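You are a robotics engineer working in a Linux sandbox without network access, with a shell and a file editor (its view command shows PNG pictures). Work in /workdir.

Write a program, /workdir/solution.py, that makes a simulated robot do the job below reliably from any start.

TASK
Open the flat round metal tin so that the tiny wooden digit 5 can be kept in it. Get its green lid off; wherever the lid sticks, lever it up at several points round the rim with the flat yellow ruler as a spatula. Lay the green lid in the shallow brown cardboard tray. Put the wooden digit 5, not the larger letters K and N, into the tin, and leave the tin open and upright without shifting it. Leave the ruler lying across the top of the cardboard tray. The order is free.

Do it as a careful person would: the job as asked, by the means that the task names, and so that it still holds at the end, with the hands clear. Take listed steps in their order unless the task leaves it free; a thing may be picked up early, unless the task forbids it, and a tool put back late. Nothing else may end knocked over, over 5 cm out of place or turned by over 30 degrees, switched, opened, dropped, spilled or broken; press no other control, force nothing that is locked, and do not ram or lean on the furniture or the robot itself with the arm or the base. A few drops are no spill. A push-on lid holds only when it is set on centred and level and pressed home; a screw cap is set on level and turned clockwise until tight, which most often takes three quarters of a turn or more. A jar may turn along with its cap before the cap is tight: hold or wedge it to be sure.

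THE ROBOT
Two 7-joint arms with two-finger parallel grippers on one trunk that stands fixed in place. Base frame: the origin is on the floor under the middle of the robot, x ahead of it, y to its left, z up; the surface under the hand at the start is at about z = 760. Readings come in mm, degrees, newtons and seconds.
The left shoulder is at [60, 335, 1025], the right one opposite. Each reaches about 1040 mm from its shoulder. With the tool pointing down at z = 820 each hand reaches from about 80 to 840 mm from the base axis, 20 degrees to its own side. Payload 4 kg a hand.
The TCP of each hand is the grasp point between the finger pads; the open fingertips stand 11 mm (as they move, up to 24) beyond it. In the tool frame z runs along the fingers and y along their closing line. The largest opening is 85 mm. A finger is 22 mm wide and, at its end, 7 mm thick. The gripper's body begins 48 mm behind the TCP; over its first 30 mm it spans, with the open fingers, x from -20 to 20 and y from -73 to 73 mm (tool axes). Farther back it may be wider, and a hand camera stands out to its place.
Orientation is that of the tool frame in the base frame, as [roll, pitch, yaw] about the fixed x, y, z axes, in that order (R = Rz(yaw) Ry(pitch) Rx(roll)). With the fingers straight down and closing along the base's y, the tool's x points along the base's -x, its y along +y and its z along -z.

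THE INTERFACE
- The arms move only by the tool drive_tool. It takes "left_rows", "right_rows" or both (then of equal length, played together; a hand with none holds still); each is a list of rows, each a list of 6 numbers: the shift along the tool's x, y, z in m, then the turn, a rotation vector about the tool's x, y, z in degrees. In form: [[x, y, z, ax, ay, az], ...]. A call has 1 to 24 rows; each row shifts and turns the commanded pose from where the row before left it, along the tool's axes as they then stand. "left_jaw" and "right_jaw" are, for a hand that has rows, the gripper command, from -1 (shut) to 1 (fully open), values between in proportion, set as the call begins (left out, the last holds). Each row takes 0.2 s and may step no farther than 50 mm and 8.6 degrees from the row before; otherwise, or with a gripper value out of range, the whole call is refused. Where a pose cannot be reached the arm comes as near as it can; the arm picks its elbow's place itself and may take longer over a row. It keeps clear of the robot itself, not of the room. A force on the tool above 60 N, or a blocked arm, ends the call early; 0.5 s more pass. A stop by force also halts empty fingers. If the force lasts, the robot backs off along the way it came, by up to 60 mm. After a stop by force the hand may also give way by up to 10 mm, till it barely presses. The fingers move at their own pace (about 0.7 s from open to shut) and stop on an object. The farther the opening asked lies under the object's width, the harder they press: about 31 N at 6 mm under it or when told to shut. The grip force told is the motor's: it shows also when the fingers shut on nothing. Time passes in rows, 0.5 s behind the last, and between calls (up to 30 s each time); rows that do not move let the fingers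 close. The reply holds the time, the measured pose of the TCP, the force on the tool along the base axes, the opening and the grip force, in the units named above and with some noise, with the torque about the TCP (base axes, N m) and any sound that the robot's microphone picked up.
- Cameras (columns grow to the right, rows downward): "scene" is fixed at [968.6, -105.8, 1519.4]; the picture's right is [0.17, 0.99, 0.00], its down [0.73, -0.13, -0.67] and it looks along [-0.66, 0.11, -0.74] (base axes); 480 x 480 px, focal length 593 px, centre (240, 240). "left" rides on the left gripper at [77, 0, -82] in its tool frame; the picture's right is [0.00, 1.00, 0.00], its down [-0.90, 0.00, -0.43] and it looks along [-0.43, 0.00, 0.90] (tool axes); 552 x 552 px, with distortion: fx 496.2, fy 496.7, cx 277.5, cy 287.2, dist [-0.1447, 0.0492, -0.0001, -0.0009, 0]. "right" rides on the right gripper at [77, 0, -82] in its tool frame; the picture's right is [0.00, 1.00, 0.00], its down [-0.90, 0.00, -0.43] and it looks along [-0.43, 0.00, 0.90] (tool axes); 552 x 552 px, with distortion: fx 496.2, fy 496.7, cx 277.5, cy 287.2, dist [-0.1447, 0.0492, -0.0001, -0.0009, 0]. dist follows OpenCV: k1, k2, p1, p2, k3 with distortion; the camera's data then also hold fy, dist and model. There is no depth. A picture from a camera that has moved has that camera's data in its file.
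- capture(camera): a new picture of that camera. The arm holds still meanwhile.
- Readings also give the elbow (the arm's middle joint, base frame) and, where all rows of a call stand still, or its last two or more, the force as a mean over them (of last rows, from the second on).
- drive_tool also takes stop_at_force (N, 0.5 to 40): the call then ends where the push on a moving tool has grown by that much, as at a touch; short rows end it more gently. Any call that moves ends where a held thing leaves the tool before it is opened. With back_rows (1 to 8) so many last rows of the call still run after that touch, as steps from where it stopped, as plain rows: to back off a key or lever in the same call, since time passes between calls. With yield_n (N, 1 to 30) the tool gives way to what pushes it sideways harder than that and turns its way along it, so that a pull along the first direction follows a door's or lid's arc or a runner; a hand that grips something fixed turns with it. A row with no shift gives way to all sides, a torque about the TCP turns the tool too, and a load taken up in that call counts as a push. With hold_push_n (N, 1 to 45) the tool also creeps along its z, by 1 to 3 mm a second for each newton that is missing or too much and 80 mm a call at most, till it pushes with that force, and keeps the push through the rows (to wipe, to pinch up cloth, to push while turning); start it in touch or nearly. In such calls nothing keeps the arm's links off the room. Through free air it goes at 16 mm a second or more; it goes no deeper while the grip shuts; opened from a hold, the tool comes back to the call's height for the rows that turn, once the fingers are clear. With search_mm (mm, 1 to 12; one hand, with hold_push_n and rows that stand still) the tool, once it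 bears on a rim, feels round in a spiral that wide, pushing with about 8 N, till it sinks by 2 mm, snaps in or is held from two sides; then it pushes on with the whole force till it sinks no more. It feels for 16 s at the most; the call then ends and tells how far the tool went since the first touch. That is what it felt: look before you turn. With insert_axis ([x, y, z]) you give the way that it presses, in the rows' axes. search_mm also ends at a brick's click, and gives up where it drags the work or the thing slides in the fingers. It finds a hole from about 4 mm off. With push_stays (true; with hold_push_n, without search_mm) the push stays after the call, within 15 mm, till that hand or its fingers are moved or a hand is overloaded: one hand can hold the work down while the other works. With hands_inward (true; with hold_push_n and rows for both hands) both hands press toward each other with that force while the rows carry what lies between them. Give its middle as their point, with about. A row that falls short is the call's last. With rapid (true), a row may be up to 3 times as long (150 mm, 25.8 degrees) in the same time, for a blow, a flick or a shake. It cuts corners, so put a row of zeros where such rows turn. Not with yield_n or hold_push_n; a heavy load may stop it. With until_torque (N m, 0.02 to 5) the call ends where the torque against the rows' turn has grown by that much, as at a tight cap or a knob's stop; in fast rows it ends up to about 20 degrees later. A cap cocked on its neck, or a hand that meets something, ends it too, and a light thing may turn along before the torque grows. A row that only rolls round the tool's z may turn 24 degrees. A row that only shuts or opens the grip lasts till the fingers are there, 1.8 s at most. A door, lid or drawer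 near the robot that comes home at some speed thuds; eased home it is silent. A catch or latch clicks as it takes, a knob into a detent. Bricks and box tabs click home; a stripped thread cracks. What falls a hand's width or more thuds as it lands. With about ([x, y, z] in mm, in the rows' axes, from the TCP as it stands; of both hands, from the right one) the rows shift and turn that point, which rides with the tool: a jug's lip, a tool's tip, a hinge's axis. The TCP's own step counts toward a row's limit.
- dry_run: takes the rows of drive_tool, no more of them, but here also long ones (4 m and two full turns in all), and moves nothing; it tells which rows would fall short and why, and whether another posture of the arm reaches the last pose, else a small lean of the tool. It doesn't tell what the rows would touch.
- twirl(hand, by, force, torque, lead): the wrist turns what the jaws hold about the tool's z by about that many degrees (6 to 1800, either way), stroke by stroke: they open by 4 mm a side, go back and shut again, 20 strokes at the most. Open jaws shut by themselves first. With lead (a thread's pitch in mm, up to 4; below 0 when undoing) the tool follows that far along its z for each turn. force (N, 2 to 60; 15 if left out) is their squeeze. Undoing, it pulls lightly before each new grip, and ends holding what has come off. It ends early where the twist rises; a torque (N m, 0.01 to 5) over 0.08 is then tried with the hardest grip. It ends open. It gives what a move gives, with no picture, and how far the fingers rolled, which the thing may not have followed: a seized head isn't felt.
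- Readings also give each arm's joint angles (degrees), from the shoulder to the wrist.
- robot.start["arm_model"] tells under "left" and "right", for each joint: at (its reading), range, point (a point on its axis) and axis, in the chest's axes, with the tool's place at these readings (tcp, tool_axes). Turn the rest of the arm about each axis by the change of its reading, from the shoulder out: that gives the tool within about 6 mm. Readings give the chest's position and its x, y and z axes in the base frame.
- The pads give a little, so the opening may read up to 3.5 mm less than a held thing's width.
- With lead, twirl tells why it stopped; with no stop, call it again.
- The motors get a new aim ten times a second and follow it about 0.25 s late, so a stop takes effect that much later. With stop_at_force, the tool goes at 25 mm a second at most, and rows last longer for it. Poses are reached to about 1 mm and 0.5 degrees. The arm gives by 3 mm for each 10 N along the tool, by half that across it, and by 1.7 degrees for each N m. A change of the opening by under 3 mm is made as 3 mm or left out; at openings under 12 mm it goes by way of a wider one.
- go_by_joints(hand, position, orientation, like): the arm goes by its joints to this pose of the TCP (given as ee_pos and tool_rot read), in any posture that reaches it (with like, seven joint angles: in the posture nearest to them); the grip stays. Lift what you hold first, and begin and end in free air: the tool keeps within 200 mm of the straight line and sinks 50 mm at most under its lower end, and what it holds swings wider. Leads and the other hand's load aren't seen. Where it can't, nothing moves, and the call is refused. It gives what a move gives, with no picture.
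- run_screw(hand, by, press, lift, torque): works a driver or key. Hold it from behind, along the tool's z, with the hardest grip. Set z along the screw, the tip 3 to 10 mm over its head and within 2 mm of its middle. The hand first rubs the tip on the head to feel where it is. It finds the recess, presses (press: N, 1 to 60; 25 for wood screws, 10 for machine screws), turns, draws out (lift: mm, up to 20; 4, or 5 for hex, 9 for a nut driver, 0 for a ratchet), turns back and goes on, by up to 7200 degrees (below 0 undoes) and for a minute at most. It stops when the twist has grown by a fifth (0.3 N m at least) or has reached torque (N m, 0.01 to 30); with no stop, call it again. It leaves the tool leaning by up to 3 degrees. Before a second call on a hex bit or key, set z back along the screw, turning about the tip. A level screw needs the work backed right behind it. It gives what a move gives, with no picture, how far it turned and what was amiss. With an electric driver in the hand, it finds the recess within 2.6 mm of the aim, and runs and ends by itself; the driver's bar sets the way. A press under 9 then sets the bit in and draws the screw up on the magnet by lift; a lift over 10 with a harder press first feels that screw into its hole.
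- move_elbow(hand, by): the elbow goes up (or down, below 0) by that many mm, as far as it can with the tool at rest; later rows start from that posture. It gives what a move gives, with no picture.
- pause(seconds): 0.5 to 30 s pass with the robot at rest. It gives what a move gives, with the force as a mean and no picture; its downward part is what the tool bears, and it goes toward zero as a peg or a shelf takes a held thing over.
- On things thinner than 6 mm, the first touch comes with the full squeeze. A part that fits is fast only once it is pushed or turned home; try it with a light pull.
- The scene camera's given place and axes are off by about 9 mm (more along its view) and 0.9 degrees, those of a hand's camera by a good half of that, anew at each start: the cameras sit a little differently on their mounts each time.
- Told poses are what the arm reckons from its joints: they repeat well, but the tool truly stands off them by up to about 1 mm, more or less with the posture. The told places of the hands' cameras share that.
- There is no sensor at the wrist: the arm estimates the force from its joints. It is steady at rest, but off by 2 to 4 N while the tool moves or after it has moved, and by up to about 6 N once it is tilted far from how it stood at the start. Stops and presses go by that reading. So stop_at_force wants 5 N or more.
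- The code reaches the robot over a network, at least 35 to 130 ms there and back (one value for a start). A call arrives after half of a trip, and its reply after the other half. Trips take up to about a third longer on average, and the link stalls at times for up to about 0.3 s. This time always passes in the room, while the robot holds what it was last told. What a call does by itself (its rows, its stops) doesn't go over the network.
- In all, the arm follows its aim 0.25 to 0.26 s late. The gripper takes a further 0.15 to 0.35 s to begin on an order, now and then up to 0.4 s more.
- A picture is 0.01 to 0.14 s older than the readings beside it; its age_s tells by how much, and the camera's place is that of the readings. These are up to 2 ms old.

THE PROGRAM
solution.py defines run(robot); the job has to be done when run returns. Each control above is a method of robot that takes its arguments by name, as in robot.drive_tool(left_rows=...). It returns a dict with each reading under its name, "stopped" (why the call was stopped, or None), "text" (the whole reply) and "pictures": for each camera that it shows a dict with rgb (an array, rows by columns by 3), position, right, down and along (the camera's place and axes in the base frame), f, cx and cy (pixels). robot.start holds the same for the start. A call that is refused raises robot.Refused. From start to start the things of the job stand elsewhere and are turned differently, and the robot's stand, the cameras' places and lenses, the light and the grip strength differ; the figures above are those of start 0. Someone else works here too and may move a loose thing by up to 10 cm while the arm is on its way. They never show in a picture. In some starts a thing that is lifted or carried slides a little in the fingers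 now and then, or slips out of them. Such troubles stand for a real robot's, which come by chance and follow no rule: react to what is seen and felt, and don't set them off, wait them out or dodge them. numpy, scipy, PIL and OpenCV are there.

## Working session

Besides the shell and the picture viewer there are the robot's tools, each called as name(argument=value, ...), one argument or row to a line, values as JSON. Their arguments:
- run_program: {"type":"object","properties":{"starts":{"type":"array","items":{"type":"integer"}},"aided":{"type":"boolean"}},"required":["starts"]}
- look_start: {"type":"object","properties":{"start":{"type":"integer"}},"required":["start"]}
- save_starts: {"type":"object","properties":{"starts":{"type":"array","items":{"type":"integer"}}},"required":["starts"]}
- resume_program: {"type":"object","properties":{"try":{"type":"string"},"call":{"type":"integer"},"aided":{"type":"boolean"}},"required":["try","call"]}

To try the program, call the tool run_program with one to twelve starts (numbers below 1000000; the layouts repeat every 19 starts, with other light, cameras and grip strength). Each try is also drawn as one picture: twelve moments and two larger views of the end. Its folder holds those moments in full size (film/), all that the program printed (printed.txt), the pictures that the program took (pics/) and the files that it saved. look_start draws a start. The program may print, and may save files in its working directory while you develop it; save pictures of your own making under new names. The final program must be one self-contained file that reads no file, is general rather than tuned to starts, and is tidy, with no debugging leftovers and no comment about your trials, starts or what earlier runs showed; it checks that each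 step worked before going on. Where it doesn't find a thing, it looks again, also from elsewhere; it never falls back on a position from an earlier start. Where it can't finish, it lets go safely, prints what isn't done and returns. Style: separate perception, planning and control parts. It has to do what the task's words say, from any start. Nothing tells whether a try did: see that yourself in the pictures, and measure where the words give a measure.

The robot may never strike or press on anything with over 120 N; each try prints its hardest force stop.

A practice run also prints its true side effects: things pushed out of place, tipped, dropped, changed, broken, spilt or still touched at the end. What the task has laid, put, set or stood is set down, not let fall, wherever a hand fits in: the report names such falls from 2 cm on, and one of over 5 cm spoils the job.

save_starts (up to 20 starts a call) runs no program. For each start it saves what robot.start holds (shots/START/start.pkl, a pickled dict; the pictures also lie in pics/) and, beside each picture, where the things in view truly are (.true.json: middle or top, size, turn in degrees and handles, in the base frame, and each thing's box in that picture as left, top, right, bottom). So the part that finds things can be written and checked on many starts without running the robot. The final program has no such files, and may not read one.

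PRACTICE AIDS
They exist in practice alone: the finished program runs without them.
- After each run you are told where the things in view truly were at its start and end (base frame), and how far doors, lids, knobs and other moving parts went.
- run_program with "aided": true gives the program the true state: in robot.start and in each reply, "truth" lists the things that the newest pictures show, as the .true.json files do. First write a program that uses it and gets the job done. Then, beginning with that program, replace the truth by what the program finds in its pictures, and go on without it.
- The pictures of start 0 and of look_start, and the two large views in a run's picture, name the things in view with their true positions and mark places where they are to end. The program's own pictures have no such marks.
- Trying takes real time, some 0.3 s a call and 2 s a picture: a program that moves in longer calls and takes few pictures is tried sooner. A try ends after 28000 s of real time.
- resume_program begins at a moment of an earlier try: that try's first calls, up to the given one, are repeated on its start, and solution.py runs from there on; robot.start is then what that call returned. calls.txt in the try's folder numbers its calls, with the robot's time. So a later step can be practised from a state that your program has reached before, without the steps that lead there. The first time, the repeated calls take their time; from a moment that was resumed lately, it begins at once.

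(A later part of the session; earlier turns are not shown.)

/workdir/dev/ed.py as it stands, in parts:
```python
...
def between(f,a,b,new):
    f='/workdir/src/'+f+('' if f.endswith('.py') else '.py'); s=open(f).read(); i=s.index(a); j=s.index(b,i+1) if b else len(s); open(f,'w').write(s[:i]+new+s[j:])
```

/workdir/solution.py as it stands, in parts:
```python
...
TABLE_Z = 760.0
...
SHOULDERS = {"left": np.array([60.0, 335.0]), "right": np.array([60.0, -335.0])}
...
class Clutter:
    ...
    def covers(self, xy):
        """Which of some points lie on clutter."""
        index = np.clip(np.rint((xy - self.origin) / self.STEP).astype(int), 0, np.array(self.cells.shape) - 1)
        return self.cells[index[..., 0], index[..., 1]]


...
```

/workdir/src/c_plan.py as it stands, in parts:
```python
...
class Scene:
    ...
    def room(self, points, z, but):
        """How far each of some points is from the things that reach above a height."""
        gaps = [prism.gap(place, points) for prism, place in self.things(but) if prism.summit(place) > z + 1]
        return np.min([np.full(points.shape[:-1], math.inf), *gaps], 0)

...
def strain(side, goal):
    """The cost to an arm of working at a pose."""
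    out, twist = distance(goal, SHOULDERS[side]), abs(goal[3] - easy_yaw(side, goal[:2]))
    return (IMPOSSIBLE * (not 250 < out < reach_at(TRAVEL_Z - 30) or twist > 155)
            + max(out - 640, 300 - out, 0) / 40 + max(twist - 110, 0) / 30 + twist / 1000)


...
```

```bash
cd /workdir; cat src/c_plan.py src/d_ctrl.py
```

```text
# ======================================================================================
# Planning
# ======================================================================================
# A pose of a hand is the array [x, y, z, yaw, tilt]; the yaw counts whole turns of the wrist.
# Costs are about 0 for what is easy and IMPOSSIBLE or more for what cannot be done.

IMPOSSIBLE = 100.0
TRAVEL_Z = TABLE_Z + 125.0           # the TCP's height for moves with an empty hand
CARRY_LIFT = TRAY_HEIGHT + 10.0      # how far above the table the fingertips carry a thing
LEVER_OVERHANG = 45.0                # from the ruler's working end to the fingers
LEVER_LEAN = 8.0
SHAPES = {"tin": TIN, "lid": WHOLE_LID, "ruler": RULER, "digit": DIGIT}
GRIP_SLACK = {"lid": 14.0, "ruler": 7.0, "digit": 7.0}     # how much wider than a thing the fingers come down


def pose(xy, z, yaw, tilt=0.0):
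    return np.array([xy[0], xy[1], z, yaw, tilt], float)


def raised(goal, by):
    return pose(goal, goal[2] + by, *goal[3:])


@dataclass
class Scene:
    """What is known of the table: where each thing was last, and which must be looked for again."""
    tin: Place = None
    lid: Place = None
    tray: Place = None
    ruler: Place = None
    digit: Place = None
    clutter: Clutter = None
    unsure: set = field(default_factory=set)
    mishaps: list = field(default_factory=list)      # the poses of the hand at which a step has failed

    def mishaps_at(self, goal):
        return sum(distance(goal, other) < 20 and abs(nearest_turn(goal[3] - other[3], 0.0)) < 12
                   for other in self.mishaps)

    def things(self, but=None):
        known = [(prism, getattr(self, name)) for name, prism in SHAPES.items() if name != but]
        return [(TRAY_WALL, self.tray), (TRAY_BOTTOM, self.tray)] + [thing for thing in known if thing[1]]

    def room(self, points, z, but):
        """How far each of some points is from the things that reach above a height."""
        gaps = [prism.gap(place, points) for prism, place in self.things(but) if prism.summit(place) > z + 1]
        return np.min([np.full(points.shape[:-1], math.inf), *gaps], 0)

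    def rested(self, name, place):
        """A thing's measured place, made exactly level if it lies on a surface of known height."""
        floor = TABLE_Z + TRAY_FLOOR * (TRAY.gap(self.tray, place.xy) < 0)
        levels = {"lid": ((floor, 7.0), (LID_SEAT_Z, 4.5)), "digit": ((floor, 5.0), (TABLE_Z + TIN_HEIGHT, 4.0)),
                  "ruler": ((TABLE_Z, 8.0), (TABLE_Z + TRAY_HEIGHT, 8.0))}
        for level, tolerance in levels[name]:
            if np.abs(SHAPES[name].heights(place) - level).max() < tolerance:
                return Place(place.xy, place.yaw, level)
        return place

    @property
    def lid_in_tray(self):
        return self.lid.lies_on(TABLE_Z + TRAY_FLOOR)

    @property
    def ruler_across_tray(self):
        """The ruler lies level on both long walls, near the tray's middle and more or less square to it."""
        along, across = np.abs(self.tray.to_local(self.ruler.xy))
        skew = abs(nearest_turn(self.ruler.yaw - self.tray.yaw - 90.0, 0.0, 180.0))
        return self.ruler.lies_on(TABLE_Z + TRAY_HEIGHT) and along < 48 and across < 28 and skew < 20


@dataclass(frozen=True)
class Grip:
    """A way to hold a thing, in the thing's own axes."""
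    name: str
    side: str
    spot: np.ndarray         # midway between the fingers
    turn: float              # the hand's yaw
    width: float
    depth: float = 0.0       # how far the fingertips reach below the thing's underside

    def contacts(self, place):
        return place.to_space(self.spot + np.outer([-0.5, 0.5], self.width * heading(self.turn + 90)))

    def span(self, place):
        """The opening at which the fingers meet the thing."""
        first, second = self.contacts(place)
        return distance(first, second) + SHAPES[self.name].top * abs(first[2] - second[2]) / self.width

    def tips(self, place):
        contacts = self.contacts(place)
        return lifted(contacts[:, :2].mean(0), max(contacts[:, 2].min() - self.depth, TABLE_Z))

    def on(self, place, near_yaw=None):
        """The pose of the hand for a place of the thing."""
        tips = self.tips(place)
        yaw = nearest_turn(place.yaw + self.turn, easy_yaw(self.side, tips[:2]) if near_yaw is None else near_yaw)
        tilt = np.clip(-heading(self.turn) @ [place.slope, place.roll], -25.0, 25.0)
        tcp = tips - tool_axes(yaw, tilt)[:, 2] * fingertip(self.span(place))
        return pose(tcp, tcp[2], yaw, tilt)

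    def under(self, hand_pose):
        """The place on the table under the thing, for a pose of the hand."""
        yaw = hand_pose[3] - self.turn
        return Place(Place(hand_pose[:2], yaw).to_base(-self.spot), yaw)

    @property
    def carry_z(self):
        return TABLE_Z + CARRY_LIFT + fingertip(self.width)


def easy_yaw(side, xy):
    """The yaw in the middle of the wrist's range."""
    return bearing(xy - SHOULDERS[side]) + 180.0 * SIGNS[side]


def reach_at(z):
    """How far from its shoulder a hand that points down can work at a height."""
    return math.sqrt(712.0 ** 2 - (z - 715.0) ** 2)


def strain(side, goal):
    """The cost to an arm of working at a pose."""
    out, twist = distance(goal, SHOULDERS[side]), abs(goal[3] - easy_yaw(side, goal[:2]))
    return (IMPOSSIBLE * (not 250 < out < reach_at(TRAVEL_Z - 30) or twist > 155)
            + max(out - 640, 300 - out, 0) / 40 + max(twist - 110, 0) / 30 + twist / 1000)


def in_reach(side, goal):
    """A pose, drawn toward the shoulder as far as the arm needs."""
    arm = goal[:2] - SHOULDERS[side]
    return pose(SHOULDERS[side] + arm * min(1.0, reach_at(goal[2]) / np.linalg.norm(arm)), *goal[2:])


def nearer_side(xy):
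    return min(SHOULDERS, key=lambda side: distance(xy, SHOULDERS[side]))


def parking(side):
    return pose([450.0, SIGNS[side] * 480.0], TABLE_Z + 220.0, SIGNS[side] * 130.0)


def survey_poses(side):
    """Views of one half of the table: its outer part, its middle and its near edge."""
    sign = SIGNS[side]
    return [pose([600.0, sign * 380.0], TABLE_Z + 290.0, sign * 180.0, 12.0),
            pose([500.0, sign * 180.0], TABLE_Z + 290.0, 0.0, 10.0),
            pose([460.0, sign * 180.0], TABLE_Z + 270.0, 0.0, 30.0)]


def calibration_poses(side, xy):
    """Near and far views of a point, with the wrist at three quarter turns."""
    sign, poses = SIGNS[side], []
    for yaw, height, ahead, aside in ((0, 190, 20, 50), (0, 85, 15, 0), (90, 190, -50, -60),
                                      (90, 90, 30, 0), (180, 170, 60, 40), (180, 85, -5, -10)):
        spot = Place(xy, sign * yaw).to_base([ahead, aside])
        poses.append(in_reach(side, pose(spot, TABLE_Z + height, sign * yaw)))
    return poses


def viewpoint(side, xy, height, swing=0.0, slope=0.4):
    """A pose from which the hand's camera sees a point well clear of the fingers."""
    yaw = easy_yaw(side, xy) + swing
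    return in_reach(side, pose(xy + heading(yaw) * (77.0 - slope * (height + 82.0)), TABLE_Z + height, yaw))


def lookouts(side, last_seen):
    """Where to look for a thing, as (side, pose): round its last place, then all over the table."""
    if last_seen:
        for swing in (-45.0, 45.0, 120.0, -120.0):
            yield side, viewpoint(side, last_seen.xy, 210.0, swing)
    for y, x in ((350, 380), (170, 400), (170, 560), (-30, 560), (-30, 360), (-250, 380), (-250, 560)):
        xy = np.array([x, y], float)
        for swing in (0.0, 80.0):
            yield nearer_side(xy), viewpoint(nearer_side(xy), xy, 200.0, swing)


def cheapest(options, what):
    """The choice of the cheapest of some (cost, choice) pairs, unless none can be done."""
    cost, choice = min(options, key=lambda option: option[0], default=(math.inf, None))
    if cost >= IMPOSSIBLE:
        raise Stuck(f"there is no room {what}")
    return choice


def grip_cost(scene, grip, place, near_yaw=None):
    """The cost of bringing the fingers down round a thing at a place."""
    goal, tips = grip.on(place, near_yaw), grip.tips(place)
    across = grip.span(place) / 2 + np.linspace(0, GRIP_SLACK[grip.name] / 2 + 10, 5)
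    prints = Place(tips[:2], goal[3]).to_base([[x, y] for x in (-11, -4, 4, 11) for y in (*across, *-across)])
    room = scene.room(prints, tips[2], grip.name).min()
    cost = strain(grip.side, goal) + IMPOSSIBLE * (room < 1) + max(10 - room, 0) / 2 + 1.5 * scene.mishaps_at(goal)
    if tips[2] < TABLE_Z + 7:
        off_table = np.mean(prints[:, 0] < scene.clutter.table_edge)
        cost += 30 * scene.clutter.covers(prints).mean() + 4 * off_table + IMPOSSIBLE * (off_table > 0.8)
    return cost


def footprint(name, margin):
    """Points on and round a thing, in its own axes."""
    half = np.abs(SHAPES[name].points).max(0) + margin
    points = np.stack(np.meshgrid(*(np.linspace(-h, h, int(h / 6) + 3) for h in half)), -1).reshape(-1, 2)
    return points[SHAPES[name].gap(Place(np.zeros(2)), points) < margin + 2]


def plan_lift(scene, grip, start):
    """The first few mm of lifting; a ruler that has got under the lid's edge is drawn out first."""
    place = getattr(scene, grip.name)
    flat_ruler = grip.name == "ruler" and place.lies_on(TABLE_Z)
    if flat_ruler and WHOLE_LID.gap(scene.lid, place.to_base(RULER.points)).min() < 3:
        half = np.array([RULER_LENGTH, RULER_WIDTH]) / 2
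        away = heading(bearing(place.to_base(np.clip(place.to_local(scene.lid.xy), -half, half)) - scene.lid.xy))
        return [raised(start, 3.0), pose(start[:2] + 10.0 * away, start[2] + 3.0, *start[3:])]
    return [raised(start, 7.0)]


def plan_carry(scene, grip, start, goal):
    """A way for a held thing that passes over little else, and where on it to turn: (cost, poses)."""
    body, options = footprint(grip.name, 10.0), []
    length, swing = distance(start, goal), goal[3] - start[3]
    sideways = heading(bearing(goal[:2] - start[:2]) + 90)
    for aside, (first_turn, last_turn) in itertools.product((0.0, 0.2, -0.2, 0.4, -0.4), ((0, 0), (0, 1), (1, 1))):
        corner = (start[:2] + goal[:2]) / 2 + aside * length * sideways
        turns = [(start, first_turn), (corner, first_turn), (corner, last_turn), (goal, last_turn), (goal, 1)]
        path = [in_reach(grip.side, pose(xy, goal[2], start[3] + share * swing, goal[4])) for xy, share in turns]
        steps = np.concatenate([np.linspace(a, b, 2 + int(np.linalg.norm(b - a) / 10))[1:]
                                for a, b in zip([start] + path, path)])
        places = [grip.under(step) for step in steps]
        swept = np.array([place.to_base(body) for place in places])
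        over_things = (scene.room(swept, TABLE_Z, grip.name) < 0).any(1).sum()
        over_clutter = scene.clutter.covers(swept).any(1).sum()
        off_table = sum(place.xy[0] < scene.clutter.table_edge + 25 for place in places)
        to_arm = min(np.linalg.norm(swept - base, axis=-1).min() for base in SHOULDERS.values())
        cost = (over_things / 5 + over_clutter * (2.0 if grip.name == "ruler" else 0.2) + off_table + len(steps) / 40
                + max(100 - to_arm, 0) / 4 + max(strain(grip.side, step) for step in path) / 2)
        options.append((cost, path))
    return min(options, key=lambda option: option[0])


def plan_put_down(scene, grip, hand_pose):
    """A bare place on the table for the held thing, near to where it is."""
    body, options = footprint(grip.name, 0.0), []
    for shift, swing in itertools.product(grid_of((175, 175), 25.0).reshape(-1, 2), (0, 25, -25, 60, -60)):
        goal = pose(hand_pose[:2] + shift, 0.0, hand_pose[3] + swing)
        place = grip.under(goal)
        points = place.to_base(body)
        room, to_edge = scene.room(points, TABLE_Z, grip.name).min(), place.xy[0] - scene.clutter.table_edge
        if room > 5 and to_edge > 35:
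            cost = (np.linalg.norm(shift) / 25 + abs(swing) / 12 + max(32 - room, 0) / 4 + strain(grip.side, goal)
                    + 200 * scene.clutter.covers(points).mean() + 20 * np.mean(points[:, 0] < scene.clutter.table_edge))
            options.append((cost, place))
    options = sorted(options, key=lambda option: option[0])[:20]
    return cheapest([(cost + grip_cost(scene, grip, place, hand_pose[3]), place) for cost, place in options],
                    f"to put the {grip.name} down")


def plan_lever_points(scene):
    """Three directions round the tin, as far apart as the ruler's tail has room to swing."""
    def free(yaw):
        body = Place(scene.tin.xy + heading(yaw) * (48.0 + RULER_LENGTH / 2), yaw).to_base(footprint("ruler", 10.0))
        hand = pose(scene.tin.xy + heading(yaw) * (48.0 + LEVER_OVERHANG), 0.0, yaw)
        return (TRAY.gap(scene.tray, body).min() > 5 and not scene.clutter.covers(body).any()
                and strain("left", hand) < IMPOSSIBLE and scene.mishaps_at(hand) < 2)

    arcs = [list(arc) for ok, arc in itertools.groupby(range(85, 250, 5), free) if ok]
    arc = cheapest([(IMPOSSIBLE if len(arc) < 9 else -len(arc), arc) for arc in arcs], "to lever at the lid")
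    return list(np.linspace(arc[0], arc[-1], 3))


def lever_start(scene, grip, direction):
    """The pose above the first lever point, with the ruler's tail a little raised."""
    overhang = RULER_LENGTH / 2 - abs(grip.spot[0])
    return pose(scene.tin.xy + heading(direction) * (46.0 + overhang), grip.carry_z, direction, -3.0)


def plan_lever_grip(scene, directions):
    """At which end to take the ruler, and the lever points in the order that suits it."""
    options = []
    for end, overhang in itertools.product((1, -1), (LEVER_OVERHANG, 38.0, 55.0)):
        spot = np.array([end * (RULER_LENGTH / 2 - overhang), 0.0])
        grip = Grip("ruler", "left", spot, 90.0 + 90.0 * end, RULER_WIDTH)
        taking = grip_cost(scene, grip, scene.ruler) + abs(overhang - LEVER_OVERHANG) / 5
        for points in (directions, directions[::-1]):
            carrying, _ = plan_carry(scene, grip, grip.on(scene.ruler), lever_start(scene, grip, points[0]))
            options.append((taking + min(carrying, IMPOSSIBLE / 2), (grip, points)))
    return cheapest(options, "to take the ruler by an end")


def lever_pose(lid, direction, held, radius, height, lean=LEVER_LEAN):
    """The pose that puts the top of the held ruler's tip at a radius from the lid's middle and a
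    height above the table, with the ruler's tail raised by an angle."""
    tip, tilt = held.to_space([-RULER_LENGTH / 2, 0.0], RULER_HEIGHT), held.slope - lean
    target = lifted(lid.xy + heading(direction) * radius, TABLE_Z + height)
    tcp = target - tool_axes(direction, tilt) @ tool_axes(0.0).T @ tip
    return pose(tcp, tcp[2], direction, tilt)


def plan_lid_transfer(scene):
    """How to take the lid, and its place in the tray with the fingers along the tray's length."""
    rest_xy = min(scene.tray.to_base([[-25.0, 0.0], [25.0, 0.0]]), key=lambda xy: distance(xy, scene.lid.xy))
    options = []
    for side, turn_ in itertools.product(SHOULDERS, range(0, 360, 10)):
        grip = Grip("lid", side, np.zeros(2), turn_, 2 * LID_RADIUS, depth=-1.0)
        yaw = grip.on(scene.lid)[3]
        rest_yaw = nearest_turn(scene.tray.yaw + 90, yaw, 180.0)
        askew = np.ptp(grip.contacts(scene.lid)[:, 2])
        cost = (grip_cost(scene, grip, scene.lid) + strain(side, pose(rest_xy, 0.0, rest_yaw))
                + abs(rest_yaw - yaw) / 60 + askew + (side == "left"))
        options.append((cost, (grip, Place(rest_xy, rest_yaw - turn_, TABLE_Z + TRAY_FLOOR))))
    return cheapest(options, "to take the lid")


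def plan_digit_grip(scene):
    """How to take the digit: across its width and about its middle, if there is room for that."""
    options = []
    for side, flip, (turn_, width), shift in itertools.product(SHOULDERS, (0, 180), DIGIT_WIDTHS, (0, 4, -4, 7, -7)):
        grip = Grip("digit", side, shift * heading(turn_), turn_ + flip, width)
        at_tin = pose(scene.tin.xy, 0.0, grip.on(scene.digit)[3])
        cost = (grip_cost(scene, grip, scene.digit) + strain(side, at_tin)
                + (width - DIGIT_WIDTH) / 2 + 2 * (turn_ % 90 != 0) + abs(shift) / 2)
        options.append((cost, grip))
    return cheapest(options, "to take the digit")


def ruler_grips(scene):
    """The ways to take the ruler, with their costs: near its middle, and as deep as it can be had."""
    options = []
    for side, along, turn_, depth in itertools.product(SHOULDERS, range(-120, 121, 30), (0.0, 180.0), (6.0, 1.5)):
        grip = Grip("ruler", side, np.array([along, 0.0]), turn_, RULER_WIDTH)
        grip = replace(grip, depth=min(depth, grip.tips(scene.ruler)[2] - TABLE_Z))
        options.append((grip_cost(scene, grip, scene.ruler) + abs(along) / 30 - grip.depth / 3 + 2, grip))
    return [option for option in options if option[0] < IMPOSSIBLE]


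def plan_ruler_transfer(scene):
    """How to take the ruler, and its place: squarely across the tray's middle, clear of tin and digit."""
    rests = []
    for skew, shift, slide in itertools.product((0, 15, -15), (0, 20, -20, 40, -40), (0, 20, -20)):
        rest = Place(scene.tray.to_base([shift, slide]), scene.tray.yaw + 90 + skew, TABLE_Z + TRAY_HEIGHT)
        in_way = sum(max(42 - RULER.gap(rest, place.xy), 0) for place in (scene.tin, scene.digit) if place)
        rests.append((abs(skew) / 5 + (abs(shift) + abs(slide)) / 20 + in_way, rest))
    options = []
    for (taking, grip), (cost, rest), flip in itertools.product(
            sorted(ruler_grips(scene), key=lambda option: option[0])[:40],
            sorted(rests, key=lambda option: option[0])[:10], (0, 180)):
        rest, yaw = replace(rest, yaw=rest.yaw + flip), grip.on(scene.ruler)[3]
        goal = grip.on(rest, yaw)
        options.append((taking + cost + strain(grip.side, goal) + abs(goal[3] - yaw) / 90, grip, rest, goal))
    finalists = {}
    for cost, grip, rest, goal in sorted(options, key=lambda option: option[0]):
        manner = grip.side, round((goal[3] - grip.on(scene.ruler)[3]) / 180)
        if manner not in finalists:
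            carrying, _ = plan_carry(scene, grip, grip.on(scene.ruler), goal)
            finalists[manner] = cost + min(carrying, IMPOSSIBLE) / 2, (grip, rest)
    return cheapest(finalists.values(), "to take the ruler to the tray")


# ======================================================================================
# Control
# ======================================================================================

# A pace is the most that one row may shift and turn.
FREE_PACE, CARRY_PACE, CLOSE_PACE = (45.0, 7.5), (18.0, 4.0), (5.0, 2.0)
FINE_PACE, TOUCH_PACE = (1.5, 1.0), (1.0, 1.0)
STILL = [0.0] * 6
PARKED_JOINTS = [-15.0, 20.0, 0.0, 97.0, 0.0, 63.0, 75.0]


class Hand:
    """One arm with its gripper and camera."""

    def __init__(self, robot, side):
        self.robot, self.side = robot, side
        self.held_width = None
        self.astray = False          # the arm has fallen short of a pose
        self._read(robot.start)
        self.camera = Camera(robot.start["pictures"][side], self.pose[:3], self.tool)

    def _read(self, reply):
        tcp = np.array(reply[f"{self.side}_ee_pos"], float)
        self.tool = Rotation.from_euler("xyz", reply[f"{self.side}_tool_rot"], degrees=True).as_matrix()
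        wound_to = easy_yaw(self.side, tcp[:2]) - SIGNS[self.side] * reply[f"{self.side}_joint angles"][-1]
        yaw = nearest_turn(bearing(self.tool[:, 1]) - 90.0, wound_to)
        self.pose = np.array([*tcp, yaw, math.degrees(math.asin(np.clip(self.tool[2, 0], -1, 1)))])
        self.opening = reply[f"{self.side}_width"]
        self.squeeze = reply[f"{self.side}_grasp_force"]

    def _order(self, control, **arguments):
        """Use one of the robot's controls; why the robot stopped early, or None."""
        try:
            reply = control(**arguments)
        except self.robot.Refused as refusal:
            raise Trouble(f"a move was refused: {refusal}") from refusal
        self._read(reply)
        if self.held_width and (self.squeeze < 4 or self.opening < self.held_width - 3):
            self.held_width = None
            raise Slip("the load has left the fingers")
        return reply["stopped"]

    def _drive(self, rows, **options):
        return self._order(self.robot.drive_tool, **{f"{self.side}_rows": rows}, **options)

    def _follow(self, goals, pace, **options):
        """Go through poses in straight lines; why the robot stopped on the way, or None."""
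        poses = [self.pose]
        for goal in goals:
            change = goal - poses[-1]
            count = math.ceil(max(np.linalg.norm(change[:3]) / pace[0], np.linalg.norm(change[3:]) / pace[1]))
            poses.extend(np.linspace(poses[-1], goal, count + 1)[1:])
        poses.append(poses[-1])
        tools = [self.tool] + [tool_axes(*step[3:]) for step in poses[1:]]
        rows = [[*((b - a)[:3] @ before / 1000).tolist(),
                 *Rotation.from_matrix(before.T @ after).as_rotvec(degrees=True).tolist()]
                for a, b, before, after in zip(poses, poses[1:], tools, tools[1:])]
        for first in range(0, len(rows), 24):
            stopped = self._drive(rows[first:first + 24], **options)
            if stopped:
                return stopped
        return None

    def move(self, *goals, pace=FREE_PACE, **options):
        stopped = self._follow(goals, pace, **options)
        miss = self.pose - goals[-1]
        if stopped:
            raise Trouble(f"the {self.side} hand was stopped: {stopped}")
        if np.linalg.norm(miss[:3]) > 12 or np.linalg.norm(miss[3:]) > 4:
            self.astray = True
            raise Trouble(f"the {self.side} hand could not reach a pose")

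    def settle(self, goal, pace=CLOSE_PACE, **options):
        """Move, then take out what the arm has missed."""
        self.move(goal, pace=pace, **options)
        for _ in range(2):
            if np.abs(self.pose - goal).max() < 0.7:
                break
            self.move(goal, pace=pace)

    def at_height(self, z):
        return pose(self.pose, z, *self.pose[3:])

    def travel(self, goal):
        """Take the empty hand to a pose, passing over all that stands on the table."""
        z = max(TRAVEL_Z, min(goal[2], self.pose[2]))
        way = [self.at_height(max(z, self.pose[2])), pose(goal, max(z, goal[2]), *goal[3:])]
        self.move(*[in_reach(self.side, step) for step in way], goal)

    def straighten(self):
        """Park the empty hand with the arm in its usual posture, wherever its joints have got to."""
        goal = parking(self.side)
        self._follow([in_reach(self.side, self.at_height(max(self.pose[2], goal[2])))], FREE_PACE)
        if self.pose[2] < goal[2] - 50:
            raise Trouble(f"the {self.side} hand could not be lifted")
        orientation = Rotation.from_matrix(tool_axes(*goal[3:])).as_euler("xyz", degrees=True)
        self._order(self.robot.go_by_joints, hand=self.side, position=goal[:3].tolist(),
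                    orientation=orientation.tolist(), like=PARKED_JOINTS)
        self.astray = False

    def feel_down(self, level, under):
        """Sink to a height, then slowly up to some way under it, until something is touched; whether
        something was."""
        near = self.pose[2] < level + 7.0
        return bool((not near and self._follow([self.at_height(level + 5.0)], CLOSE_PACE, stop_at_force=6.0))
                    or self._follow([self.at_height(level - under)], TOUCH_PACE, stop_at_force=5.0))

    def set_opening(self, opening):
        self.held_width = None
        self._drive([STILL] * 3, **{f"{self.side}_jaw": min(2 * opening / FULL_OPENING - 1, 1.0)})

    def shut_on(self, least, most, under):
        """Shut the fingers to less than a thing's width, and check that they hold something that wide."""
        self.set_opening(least - under)
        if self.squeeze < 12:        # the grip may still be building up
            self._drive([STILL] * 4)
        if self.squeeze < 6 or not least - 2 < self.opening < most + 3:
            raise Trouble("the fingers did not shut on the thing")
        self.held_width = self.opening

    def look(self):
        picture = self.robot.capture(camera=self.side)["pictures"][self.side]
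        return View(picture, self.camera, self.pose[:3], self.opening)
```

```bash
cd /workdir; cat src/e_job.py src/z_dev.py; cat dev/faults.py dev/build.py dev/ed.py
```

```text
# ======================================================================================
# The job
# ======================================================================================

PATIENCE = 20        # the number of setbacks that one step may have; being stuck counts as seven
FINDERS = {"tin": lambda views: find_open_tin(views[:1]), "tray": find_tray, "lid": find_loose_lid,
           "ruler": find_loose_ruler, "digit": find_loose_digit}
TRACKERS = {"lid": track_lid, "ruler": track_ruler, "digit": track_digit}


class Job:
    """The steps of the job. Each looks, acts and checks, and raises Trouble if it must be tried again."""

    def __init__(self, robot):
        self.hands = {side: Hand(robot, side) for side in SHOULDERS}
        self.hand = self.hands["left"]       # the one at work; the other keeps out of the way
        self.scene = Scene()
        self.grip = None                     # the grip on the thing that was last taken, until it is left
        self.levered = []                    # the directions at which the lid has been levered up
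        self.lid_sticks = False

    # ---- running the steps

    def run(self):
        found = self.attempt(self.survey)
        if found:
            self.attempt(self.loosen_lid)
        opened = found and self.attempt(self.open_tin)
        laid = found and self.attempt(self.lay_ruler)
        stored = opened and self.attempt(self.store_digit)
        self.scene.unsure.add("ruler")       # it may have been disturbed since
        laid = laid and self.attempt(self.lay_ruler)
        results = {"laying the lid in the tray": opened, "putting the digit 5 into the tin": stored,
                   "laying the ruler across the tray": laid, "taking the hands clear": self.attempt(self.park)}
        undone = [name for name, done in results.items() if not done]
        print("Not done: " + "; ".join(undone) + "." if undone else "The job is done.")

    def attempt(self, step):
        """Try a step until it works, with the hand emptied safely after each failure; whether it did."""
        setbacks = 0
        while setbacks < PATIENCE:
            try:
                step()
                return True
            except Exception as trouble:
                #DEV
                if not isinstance(trouble, Trouble): print(traceback.format_exc())
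                #END
                print(f"Trouble: {trouble}")
                setbacks += 1 if type(trouble) in (Trouble, Slip) else 7
                if not isinstance(trouble, Slip):
                    self.scene.mishaps.append(self.hand.pose)
                self.let_go()
        return False

    def let_go(self):
        """Set down what the hand holds, at a bare place if possible, and lift the hand clear."""
        hand = self.hand
        for action, needed in ((self.put_aside, lambda: hand.held_width), (self.put_down, lambda: hand.held_width),
                               (self.withdraw, lambda: True), (hand.straighten, lambda: hand.astray)):
            try:
                if needed():
                    action()
            except Trouble as trouble:
                print(f"Trouble in letting go: {trouble}")

    def park(self):
        self.hand.travel(parking(self.hand.side))

    def use(self, side):
        if side != self.hand.side:
            self.park()
            self.hand = self.hands[side]
        return self.hand

    # ---- looking

    def look_from(self, side, goal):
        hand = self.use(side)
        hand.travel(goal)
        if hand.opening < FULL_OPENING - 6:
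            hand.set_opening(FULL_OPENING)
        return hand.look()

    def side_for(self, xy):
        """The hand to look at a point with: the one at work, unless it is too far off."""
        return self.hand.side if distance(xy, SHOULDERS[self.hand.side]) < 620 else nearer_side(xy)

    def look_for(self, name, find, last_seen=None):
        """Look for a thing from one place after another until it is found."""
        views = []
        for side, goal in lookouts(last_seen and self.side_for(last_seen.xy), last_seen):
            views = [self.look_from(side, goal)] + views[:2]
            place = find(views)
            if place:
                return place
        raise Stuck(f"the {name} is nowhere to be seen")

    def locate(self, *names):
        """Look again for those of some things that may have moved."""
        scene = self.scene
        for name in names:
            if name in scene.unsure:
                place = self.look_for(name, FINDERS[name], getattr(scene, name))
                setattr(scene, name, scene.rested(name, place) if name in TRACKERS else place)
                scene.unsure.discard(name)

    def survey(self):
        """Find the things, and use the closed tin to calibrate both cameras."""
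        scene, views = self.scene, []
        for hand in self.hands.values():
            hand.straighten()
        for side in ("left", "right"):
            own = [self.look_from(side, goal) for goal in survey_poses(side)]
            self.hand.camera.table_tint = learn_table_tint(own)
            views += own
        wide = list(views)
        lid = find_lid(views) or self.look_for("lid", find_lid)
        for side in ("right", "left"):
            hand, own = self.use(side), []
            for goal in calibration_poses(side, lid.xy):
                hand.move(goal)
                own.append(hand.look())
            lid = calibrate(own, lid)
            if lid is None:
                raise Trouble("the views of the lid do not agree")
            views += own
        scene.lid, scene.tin = lid, Place(lid.xy)
        scene.tray = find_tray(views) or self.look_for("tray", find_tray)
        scene.ruler = find_ruler(views) or self.look_for("ruler", find_ruler)
        scene.digit = find_digit(wide) or find_digit(views[len(wide):])
        scene.unsure = set() if scene.digit else {"digit"}
        scene.clutter = Clutter(views, scene.things())

    # ---- taking things and putting them down

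    def close_in(self, grip):
        """Come down over a thing in stages, checking at each that it is still there; the pose to grip it."""
        hand, name, place = self.use(grip.side), grip.name, getattr(self.scene, grip.name)
        self.scene.unsure.add(name)
        goal = grip.on(place)
        hand.travel(in_reach(grip.side, pose(goal, max(TRAVEL_Z - 20.0, goal[2] + 70.0), goal[3])))
        hand.set_opening(grip.span(place) + GRIP_SLACK[name])
        for last_stage in (False, True):
            if last_stage:
                over = grip.depth + SHAPES[name].top + np.ptp(grip.contacts(place)[:, 2]) + 10.0
                hand.move(raised(goal, over + 25.0))
                hand.move(raised(goal, over), pace=CLOSE_PACE, stop_at_force=10.0)
            place = TRACKERS[name](hand.look(), place)
            if place is None:
                raise Trouble(f"the {name} is not where it was")
            goal = grip.on(place, goal[3])
        setattr(self.scene, name, place)
        return goal

    def take(self, grip):
        """Grip a thing and lift it a little; a thin one with the fingertips pressed on what it lies on."""
        goal = self.close_in(grip)
        hand, place = self.hand, getattr(self.scene, grip.name)
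        span = grip.span(place)
        hand.settle(raised(goal, 6.0 + max(grip.depth, 0.0) + 5.0 * (grip.name == "lid")))
        if grip.depth == 0 or grip.tips(place)[2] < TABLE_Z + 0.5:
            growth = fingertip(span) - fingertip(hand.opening)
            if not hand.feel_down(goal[2] - growth, 7.0) or hand.pose[2] > goal[2] + 2.0:
                raise Trouble(f"the fingertips did not come down beside the {grip.name}")
            hand.move(raised(hand.pose, growth - 1.0))
        else:
            hand.move(goal, pace=(2.5, 1.0), stop_at_force=8.0)
        hand.shut_on(DIGIT_WIDTH if grip.name == "digit" else span - 0.3 * (grip.width - span), span,
                     4.0 if grip.name == "digit" else 6.5)
        self.grip = grip
        hand.move(*plan_lift(self.scene, grip, hand.pose), pace=(2.0, 1.0))

    def carry(self, goal):
        """Take the held thing to above a pose, low over the table."""
        hand, z = self.hand, self.grip.carry_z
        hand.move(pose(hand.pose, z, hand.pose[3], goal[4]), pace=(7.0, 2.0))
        hand.move(*plan_carry(self.scene, self.grip, hand.pose, pose(goal, z, *goal[3:]))[1], pace=CARRY_PACE)

    def put_aside(self, tilt=0.0):
        """Lay the held thing on a bare place nearby, given the hand's tilt at which it is level."""
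        goal = self.grip.on(plan_put_down(self.scene, self.grip, self.hand.pose), self.hand.pose[3])
        self.carry(pose(goal, *goal[2:4], tilt))
        self.put_down()

    def put_down(self):
        hand = self.hand
        hand.feel_down(TABLE_Z + fingertip(hand.held_width), 2.0)
        hand.set_opening(hand.opening + 6.0)

    def withdraw(self):
        """Note where the load was left, and lift the empty hand."""
        hand = self.hand
        if self.grip:
            setattr(self.scene, self.grip.name, self.grip.under(hand.pose))
            self.grip = None
        if hand.squeeze > 4:
            hand.set_opening(hand.opening + 4.0)
        if hand.pose[2] < TRAVEL_Z - 50:
            hand.move(raised(hand.pose, 12.0), pace=(3.0, 1.0))
            hand.move(hand.at_height(TRAVEL_Z - 40), pace=CARRY_PACE)

    # ---- the lid

    def free_ruler(self):
        """See to it that the ruler lies flat on the table, leaning on nothing."""
        self.locate("tray", "ruler")
        if not self.scene.ruler.lies_on(TABLE_Z):
            self.take(cheapest(ruler_grips(self.scene), "to take the ruler"))
            self.put_aside()
            self.withdraw()
            self.locate("ruler")

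    def loosen_lid(self):
        scene = self.scene
        self.free_ruler()
        self.locate("lid")
        if scene.lid.lies_on(LID_SEAT_Z) and len(self.levered) < 3:
            scene.tin = Place(scene.lid.xy)
            self.lever_lid()

    def open_tin(self):
        if self.lid_sticks:
            self.loosen_lid()
        self.free_ruler()
        self.locate("lid")
        if not self.scene.lid_in_tray:
            self.move_lid()

    def lever_lid(self):
        """Take the ruler by an end, lever the lid up at three points, and lay the ruler down again."""
        scene, points = self.scene, plan_lever_points(self.scene)
        fresh = [point for point in points if all(abs(point - done) > 12 for done in self.levered)]
        grip, directions = plan_lever_grip(scene, fresh or points)
        self.take(grip)
        self.carry(lever_start(scene, grip, directions[0]))
        hand = self.hand
        held = self.sight_lever(Place(np.array([abs(grip.spot[0]), 0.0]), 0.0, -fingertip(RULER_WIDTH)))
        for direction in directions:
            arc = np.linspace(hand.pose[3], direction, 8)
            hand.move(*[lever_pose(scene.lid, step, held, 48.0, 13.0) for step in arc], pace=(8.0, 4.0))
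            hand.settle(lever_pose(scene.lid, direction, held, 40.0, 6.5))
            held = self.sight_lever(held)
            self.prise(direction, held)
            self.levered.append(direction)
        self.put_aside(held.slope)
        self.withdraw()
        scene.unsure.discard("ruler")

    def sight_lever(self, held):
        """See that the lid is still there, and how the ruler now lies in the hand."""
        view = self.hand.look()
        lid, held = track_lid(view, self.scene.lid), track_held_ruler(view, held)
        if lid is None or distance(lid.xy, self.scene.tin.xy) > 5:
            self.scene.unsure.add("lid")
            raise Trouble("the lid is not where it was")
        if held is None:
            raise Trouble("the ruler is not as it should be in the fingers")
        if abs(held.slope) > 6:
            raise Slip("the ruler has slid in the fingers")
        self.scene.lid = lid
        return held

    def prise(self, direction, held):
        """Slip the ruler's tip under the lid's edge, lift that edge, let it down and draw the tip out."""
        hand, lid = self.hand, self.scene.lid
        under = lever_pose(lid, direction, held, TIN_RADIUS + 1.4, 6.5)
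        hand.move(lever_pose(lid, direction, held, 37.0, 6.5), under, pace=FINE_PACE, stop_at_force=10.0)
        if np.dot(hand.pose[:2] - under[:2], heading(direction)) > 1.8:
            hand.move(lever_pose(lid, direction, held, 44.0, 6.5), pace=FINE_PACE)
            raise Trouble("the ruler's tip did not get under the lid's edge")
        hand.move(lever_pose(lid, direction, held, TIN_RADIUS + 1.4, 13.5, LEVER_LEAN - 3.0), pace=FINE_PACE)
        #DEV
        hand.look()
        #END
        hand.move(under, lever_pose(lid, direction, held, 44.0, 6.5), pace=(2.0, 1.0))

    def move_lid(self):
        """Lift the lid, see that the tin stays behind, and lay the lid in the tray."""
        scene = self.scene
        grip, rest = plan_lid_transfer(scene)
        self.take(grip)
        hand = self.hand
        if distance(scene.lid.xy, scene.tin.xy) < 10:
            seat = hand.pose
            self.carry(pose(seat[:2] + 48.0 * heading(seat[3]), 0.0, seat[3]))
            tin = find_open_tin([hand.look()], scene.tin)
            if tin is None:
                self.carry(seat)
                self.put_down()
                self.levered, self.lid_sticks = [], True
                raise Trouble("the tin has come up with the lid")
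            scene.tin, self.lid_sticks = tin, False
        else:
            scene.unsure.add("tin")
        goal = grip.on(rest, hand.pose[3])
        self.carry(goal)
        scene.unsure.add("tray")
        if not hand.feel_down(goal[2], 4.0) or hand.pose[2] > goal[2] + 10.0:
            raise Trouble("the lid did not come down on the tray's floor")
        hand.set_opening(hand.opening + 8.0)
        self.withdraw()
        self.locate("tray", "lid")
        if not scene.lid_in_tray:
            raise Trouble("the lid is not in the tray")

    # ---- the ruler's last place

    def lay_ruler(self):
        scene = self.scene
        self.locate("tray", "ruler")
        if scene.ruler_across_tray:
            return
        grip, rest = plan_ruler_transfer(scene)
        self.take(grip)
        goal = grip.on(rest, self.hand.pose[3])
        self.carry(goal)
        scene.unsure.add("tray")
        if not self.hand.feel_down(goal[2], 7.0):
            raise Trouble("the ruler did not come down on the tray's walls")
        self.hand.set_opening(RULER_WIDTH + GRIP_SLACK["ruler"])
        self.withdraw()
        self.locate("tray", "ruler")
        if not scene.ruler_across_tray:
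            raise Trouble("the ruler does not lie across the tray")

    # ---- the digit

    def store_digit(self):
        scene = self.scene
        self.locate("tin")
        if scene.digit and distance(scene.digit.xy, scene.tin.xy) < 60 and self.digit_is_stored():
            return
        self.locate("digit")
        grip = plan_digit_grip(scene)
        self.take(grip)
        hand = self.hand
        self.carry(pose(scene.tin.xy, 0.0, hand.pose[3]))
        tin = find_open_tin([hand.look()], scene.tin)
        if tin is None:
            scene.unsure.add("tin")
            raise Trouble("the tin is not where it was")
        scene.tin, floor = tin, TABLE_Z + TIN_FLOOR + fingertip(grip.width)
        hand.settle(pose(tin.xy, floor + TIN_HEIGHT + 3.0, hand.pose[3]))
        hand.feel_down(floor, 1.5)
        if hand.pose[2] > floor + 8.0:
            raise Trouble("the fingers did not get down into the tin")
        hand.move(raised(hand.pose, 1.5), pace=FINE_PACE)      # so that the fingers do not drag the tin
        hand.set_opening(hand.opening + 3.6)
        self.withdraw()
        if not self.digit_is_stored():
            raise Trouble("the digit is not in the tin")

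    def digit_is_stored(self):
        """Look into the tin, from several sides if need be."""
        tin, side = self.scene.tin, self.side_for(self.scene.tin.xy)
        for swing in (0.0, 70.0, -70.0):
            view = self.look_from(side, viewpoint(side, tin.xy, 90.0, swing, slope=0.15))
            seen = find_open_tin([view], tin)
            if seen and digit_in_tin(view, seen):
                return True
        return False


def run(robot):
    Job(robot).run()


# ---------------- development tracing (not part of the final program)
import pickle, traceback, sys, time
np.set_printoptions(precision=1, suppress=True, linewidth=200)
_LOG = []; _LOOKS = []; _TRUTH = {}
_print = print
def _say(*a): _LOG.append(' '.join(str(x) for x in a))
def print(*a): _say('!!', *a); _print(*a)
def _fmt(x):
    if isinstance(x, Place): return f"P({x.xy[0]:.1f},{x.xy[1]:.1f},yaw {x.yaw:.1f},z {x.z:.1f}" + (f",sl {x.slope:.1f},ro {x.roll:.1f})" if x.slope or x.roll else ")")
    if isinstance(x, Grip): return f"G({x.side[0]},{x.spot},turn {x.turn:.0f},w {x.width},d {x.depth:.1f})"
    if isinstance(x, (tuple, list)): return '(' + ','.join(_fmt(i) for i in x) + ')'
    return str(x)
def _tr(n):
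    t = _TRUTH.get(n)
    return t and f"{n}={t['centre'][:2]},{t.get('yaw')},t{t.get('tilt')},z{t.get('foot_top_z')}"
def _wrap(name, truth=None):
    f = globals()[name]
    def g(*a, **k):
        t0 = time.process_time(); r = f(*a, **k); dt = time.process_time() - t0; _say('   ', name, _fmt(r), f'[{dt:.1f}s]' if dt > 1 else '', getattr(g, 'info', ''), truth and _tr(truth) or ''); return r
    globals()[name] = g
for _n, _t in dict(find_lid='tin lid', find_loose_lid='tin lid', track_lid='tin lid', calibrate=None, find_open_tin='needle tin', find_tray='box lid', find_ruler='ruler', find_loose_ruler='ruler', track_ruler='ruler',
                   track_held_ruler='ruler', find_digit='wooden digit five', find_loose_digit='wooden digit five', track_digit='wooden digit five', digit_in_tin='wooden digit five', plan_lever_points=None, plan_lever_grip=None,
                   plan_lid_transfer=None, plan_digit_grip=None, plan_ruler_transfer=None, plan_put_down=None).items(): _wrap(_n, _t)
FINDERS.update(tray=find_tray, lid=find_loose_lid, ruler=find_loose_ruler, digit=find_loose_digit); TRACKERS.update(lid=track_lid, ruler=track_ruler, digit=track_digit)
class _Spy:
    def __init__(s, r): s.r = r; s.start = r.start; s.Refused = r.Refused; s.n = 0; s.pics = 0
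    def drive_tool(s, **k):
        s.n += 1; rep = s.r.drive_tool(**k); h = 'left' if 'left_rows' in k else 'right'; s.t = rep['t']
        ex = [l[:150] for l in rep['text'].split('\n') if not l.startswith(('t:', 'left_', 'right_', 'chest', 'truth', 'left joints', 'right joints', 'stopped in'))]
        fr = sys._getframe(); names = []
        while fr:
            if isinstance(fr.f_locals.get('self'), Job): names.append(fr.f_code.co_name)
            fr = fr.f_back
        _say(f"{s.n:3d} t={rep['t']:.0f} {names[0]} {h[0]} n={len(k[h + '_rows'])} p={rep[h + '_ee_pos']} yaw={rep[h + '_tool_rot'][2]} F={rep[h + '_ft_force']} w={rep[h + '_width']} g={rep[h + '_grasp_force']} j={[round(j) for j in rep[h + '_joint angles']]}", (rep['stopped'] or '')[:70], ex or '')
        return rep
    def go_by_joints(s, **k):
        s.n += 1; rep = s.r.go_by_joints(**k); h = k['hand']; s.t = rep['t']
        _say(f"{s.n:3d} t={rep['t']:.0f} joints {h[0]} p={rep[h + '_ee_pos']} rot={rep[h + '_tool_rot']} j={[round(j) for j in rep[h + '_joint angles']]}", rep['stopped'] or ''); return rep
    def capture(s, **k):
        s.n += 1; rep = s.r.capture(**k); s.last = rep['pictures'][k['camera']]
        for t in rep.get('truth') or []:
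            if 'centre' in t: _TRUTH[t['name']] = t
        return rep
_look = Hand.look
def _look2(self):
    v = _look(self); _LOOKS.append(dict(n=self.robot.n, side=self.side, pic=self.robot.last, tcp=v.tcp, opening=v.opening, truth=dict(_TRUTH)))
    _say(f"{self.robot.n:3d} look #{len(_LOOKS) - 1}", *( [_tr('tin lid'), _tr('needle tin'), _tr('ruler')] if sys._getframe(1).f_code.co_name == 'prise' else [])); return v
Hand.look = _look2
def run(robot):
    spy = _Spy(robot); job = Job(spy)
    try: job.run()
    except Exception: print(traceback.format_exc())
    _print('t', round(spy.t), 'calls', spy.n, 'pics', len(_LOOKS))
    open('log.txt', 'w').write('\n'.join(_LOG) + '\n')
    pickle.dump(dict(looks=_LOOKS, cams={s: vars(h.camera) for s, h in job.hands.items()}), open('looks.pkl', 'wb'))


# ---- self-made faults, to exercise the recovery code
import os, re
_S = int(re.search(r'start(\d+)', os.getcwd()).group(1)); _F = _S % 100 % 10; _done = []
_carry, _survey = Job.carry, Job.survey
def _drop(job, xy):
    h = job.hand; _done.append(1)
    if xy is not None: _carry(job, pose(xy, 0.0, h.pose[3]))
    _say('FAULT: drop', job.grip.name, h.pose)
    h._drive([STILL] * 4, **{f"{h.side}_jaw": min(2 * (h.opening + 10) / 85 - 1, 1.0)})
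def _carry2(job, goal):
    sc, n = job.scene, job.grip.name
    if not _done:
        u = heading(bearing(sc.tray.xy - sc.tin.xy))
        if n == 'lid':
            if _F == 0: _drop(job, goal[:2])
            if _F == 1: _drop(job, sc.tin.xy + 15 * u)
            if _F == 2 and distance(goal, sc.tray.xy) < 40:
                _drop(job, next(p for p in np.linspace(sc.tin.xy, sc.tray.xy, 200) if TRAY.gap(sc.tray, p) < 4))
            if _F == 3: _drop(job, None)
        if n == 'digit' and _F == 6: _drop(job, sc.tin.xy + 27 * u)
        if n == 'digit' and _F == 8: _drop(job, sc.tin.xy + 37 * u)
        if n == 'ruler' and _F == 7 and distance(goal, sc.tray.xy) < 150 and sc.lid_in_tray:
            _carry(job, goal); _drop(job, goal[:2] + 130 * heading(nearest_turn(goal[3], 180, 180)))
    _carry(job, goal)
def _survey2(job):
    _survey(job); sc = job.scene
    if _F == 4: sc.tray = replace(sc.tray, xy=sc.tray.xy + 60 * sc.tray.axes[1]); _say('FAULT: tray')
    if _F == 5:
        sc.lid = replace(sc.lid, xy=sc.lid.xy + [-20, 50]); sc.tin = Place(sc.lid.xy); _say('FAULT: tin')
Job.carry, Job.survey = _carry2, _survey2
import re,sys
s=''.join(open(f'/workdir/src/{n}.py').read() for n in('a_head','b_perc','c_plan','d_ctrl','e_job'))
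if 'final' in sys.argv: s=re.sub(r'(?ms)^ *#DEV\n.*?^ *#END\n','',s)
else: s+=open('/workdir/src/z_dev.py').read()
for a in sys.argv[1:]:
    if a.endswith('.py'): s+=open(a).read()
compile(s,'solution.py','exec'); open('/workdir/solution.py','w').write(s); print('built',len(s.split('\n')),'lines')
def sub(f,a,b,n=1):
    f='/workdir/src/'+f+('' if f.endswith('.py') else '.py'); s=open(f).read(); assert s.count(a)>=1,(f,a); open(f,'w').write(s.replace(a,b) if n==0 else s.replace(a,b,n))
def between(f,a,b,new):
    f='/workdir/src/'+f+('' if f.endswith('.py') else '.py'); s=open(f).read(); i=s.index(a); j=s.index(b,i+1) if b else len(s); open(f,'w').write(s[:i]+new+s[j:])
```

```bash
cd /workdir; cp dev/final_v1.py solution.py; python3 - <<'E'
import sys; sys.path.insert(0,'dev')
from ed import *
between('c_plan','        over_things = (scene.room(swept','        options.append((cost, path))','''        over_things = (scene.room(swept, TABLE_Z, grip.name) < 0).any(1)
        over_clutter = scene.clutter.covers(swept).any(1).sum()
        overhangs = (swept[..., 0] < scene.clutter.table_edge).any(1)
        could_fall = sum(place.xy[0] < scene.clutter.table_edge + 25 for place in places)
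        could_fall += (over_things & overhangs).sum() / 2
        to_arm = min(np.linalg.norm(swept - base, axis=-1).min() for base in SHOULDERS.values())
        cost = (over_things.sum() / 5 + over_clutter * (2.0 if grip.name == "ruler" else 0.2) + could_fall
                + len(steps) / 40 + max(100 - to_arm, 0) / 4 + max(strain(grip.side, step) for step in path) / 2)
''')
E
diff <(cat src_v3/c_plan.py) src/c_plan.py; cat dev/t7.py; python3 dev/build.py dev/faults.py
```

```text
54,56c54,55
<         if name == "digit":
<             return replace(place, z=floor)
<         levels = {"lid": ((floor, 7.0), (LID_SEAT_Z, 4.5)), "ruler": ((TABLE_Z, 8.0), (TABLE_Z + TRAY_HEIGHT, 8.0))}
---
>         levels = {"lid": ((floor, 7.0), (LID_SEAT_Z, 4.5)), "digit": ((floor, 5.0), (TABLE_Z + TIN_HEIGHT, 4.0)),
>                   "ruler": ((TABLE_Z, 8.0), (TABLE_Z + TRAY_HEIGHT, 8.0))}
232c231
<         over_things = (scene.room(swept, TABLE_Z, grip.name) < 0).any(1).sum()
---
>         over_things = (scene.room(swept, TABLE_Z, grip.name) < 0).any(1)
234c233,235
<         off_table = sum(place.xy[0] < scene.clutter.table_edge + 25 for place in places)
---
>         overhangs = (swept[..., 0] < scene.clutter.table_edge).any(1)
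>         could_fall = sum(place.xy[0] < scene.clutter.table_edge + 25 for place in places)
>         could_fall += (over_things & overhangs).sum() / 2
236,237c237,238
<         cost = (over_things / 5 + over_clutter * (2.0 if grip.name == "ruler" else 0.2) + off_table + len(steps) / 40
<                 + max(100 - to_arm, 0) / 4 + max(strain(grip.side, step) for step in path) / 2)
---
>         cost = (over_things.sum() / 5 + over_clutter * (2.0 if grip.name == "ruler" else 0.2) + could_fall
>                 + len(steps) / 40 + max(100 - to_arm, 0) / 4 + max(strain(grip.side, step) for step in path) / 2)
# exposure of planned ruler carries: steps over a thing while overhanging the table's edge
exec(open('/workdir/dev/lk.py').read())
import os,re
for d in sorted(glob.glob('/workdir/runs/017*_start*')+glob.glob('/workdir/runs/020*')+glob.glob('/workdir/runs/016*')):
    if not os.path.exists(d+'/looks.pkl'): continue
    name=os.path.basename(d); L=looks(name); V=[l['view'] for l in L[:18]]; l=L[17]
    sc=Scene(tin=tp(l,'needle tin'),lid=tp(l,'tin lid'),tray=tp(l,'box lid'),ruler=tp(l,'ruler'),digit=tp(l,'wooden digit five'))
    sc.clutter=Clutter(V,sc.things())
    m=re.findall(r'plan_put_down P\(([-\d.]+),([-\d.]+),yaw ([-\d.]+)',open(d+'/log.txt').read())[0]
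    sc.ruler=Place(np.array(m[:2],float),float(m[2])); sc.lid=Place(sc.tray.xy,0,764.)
    grip,rest=plan_ruler_transfer(sc); a=grip.on(sc.ruler); b=grip.on(rest,a[3]); b[2]=grip.carry_z
    c,path=plan_carry(sc,grip,a,b)
    steps=np.concatenate([np.linspace(p,q,2+int(np.linalg.norm(q-p)/10))[1:] for p,q in zip([a]+path,path)])
    n=0; worst=999
    for s in steps:
        p=grip.under(s); pts=p.to_base(footprint('ruler',0.0)); on=TRAY.gap(sc.tray,pts).min()<0; mid=TRAY.gap(sc.tray,p.xy)
        if on and mid>0 and pts[:,0].min()<sc.clutter.table_edge: n+=1; worst=min(worst,p.xy[0]-sc.clutter.table_edge)
    print(name,int(name.split('start')[1])%19,'edge',sc.clutter.table_edge,'steps',len(steps),'teeter',n,'centre to edge',round(worst),'min',round(min(grip.under(s).xy[0] for s in steps)-sc.clutter.table_edge),'cost',round(c,1))
built 1629 lines
```

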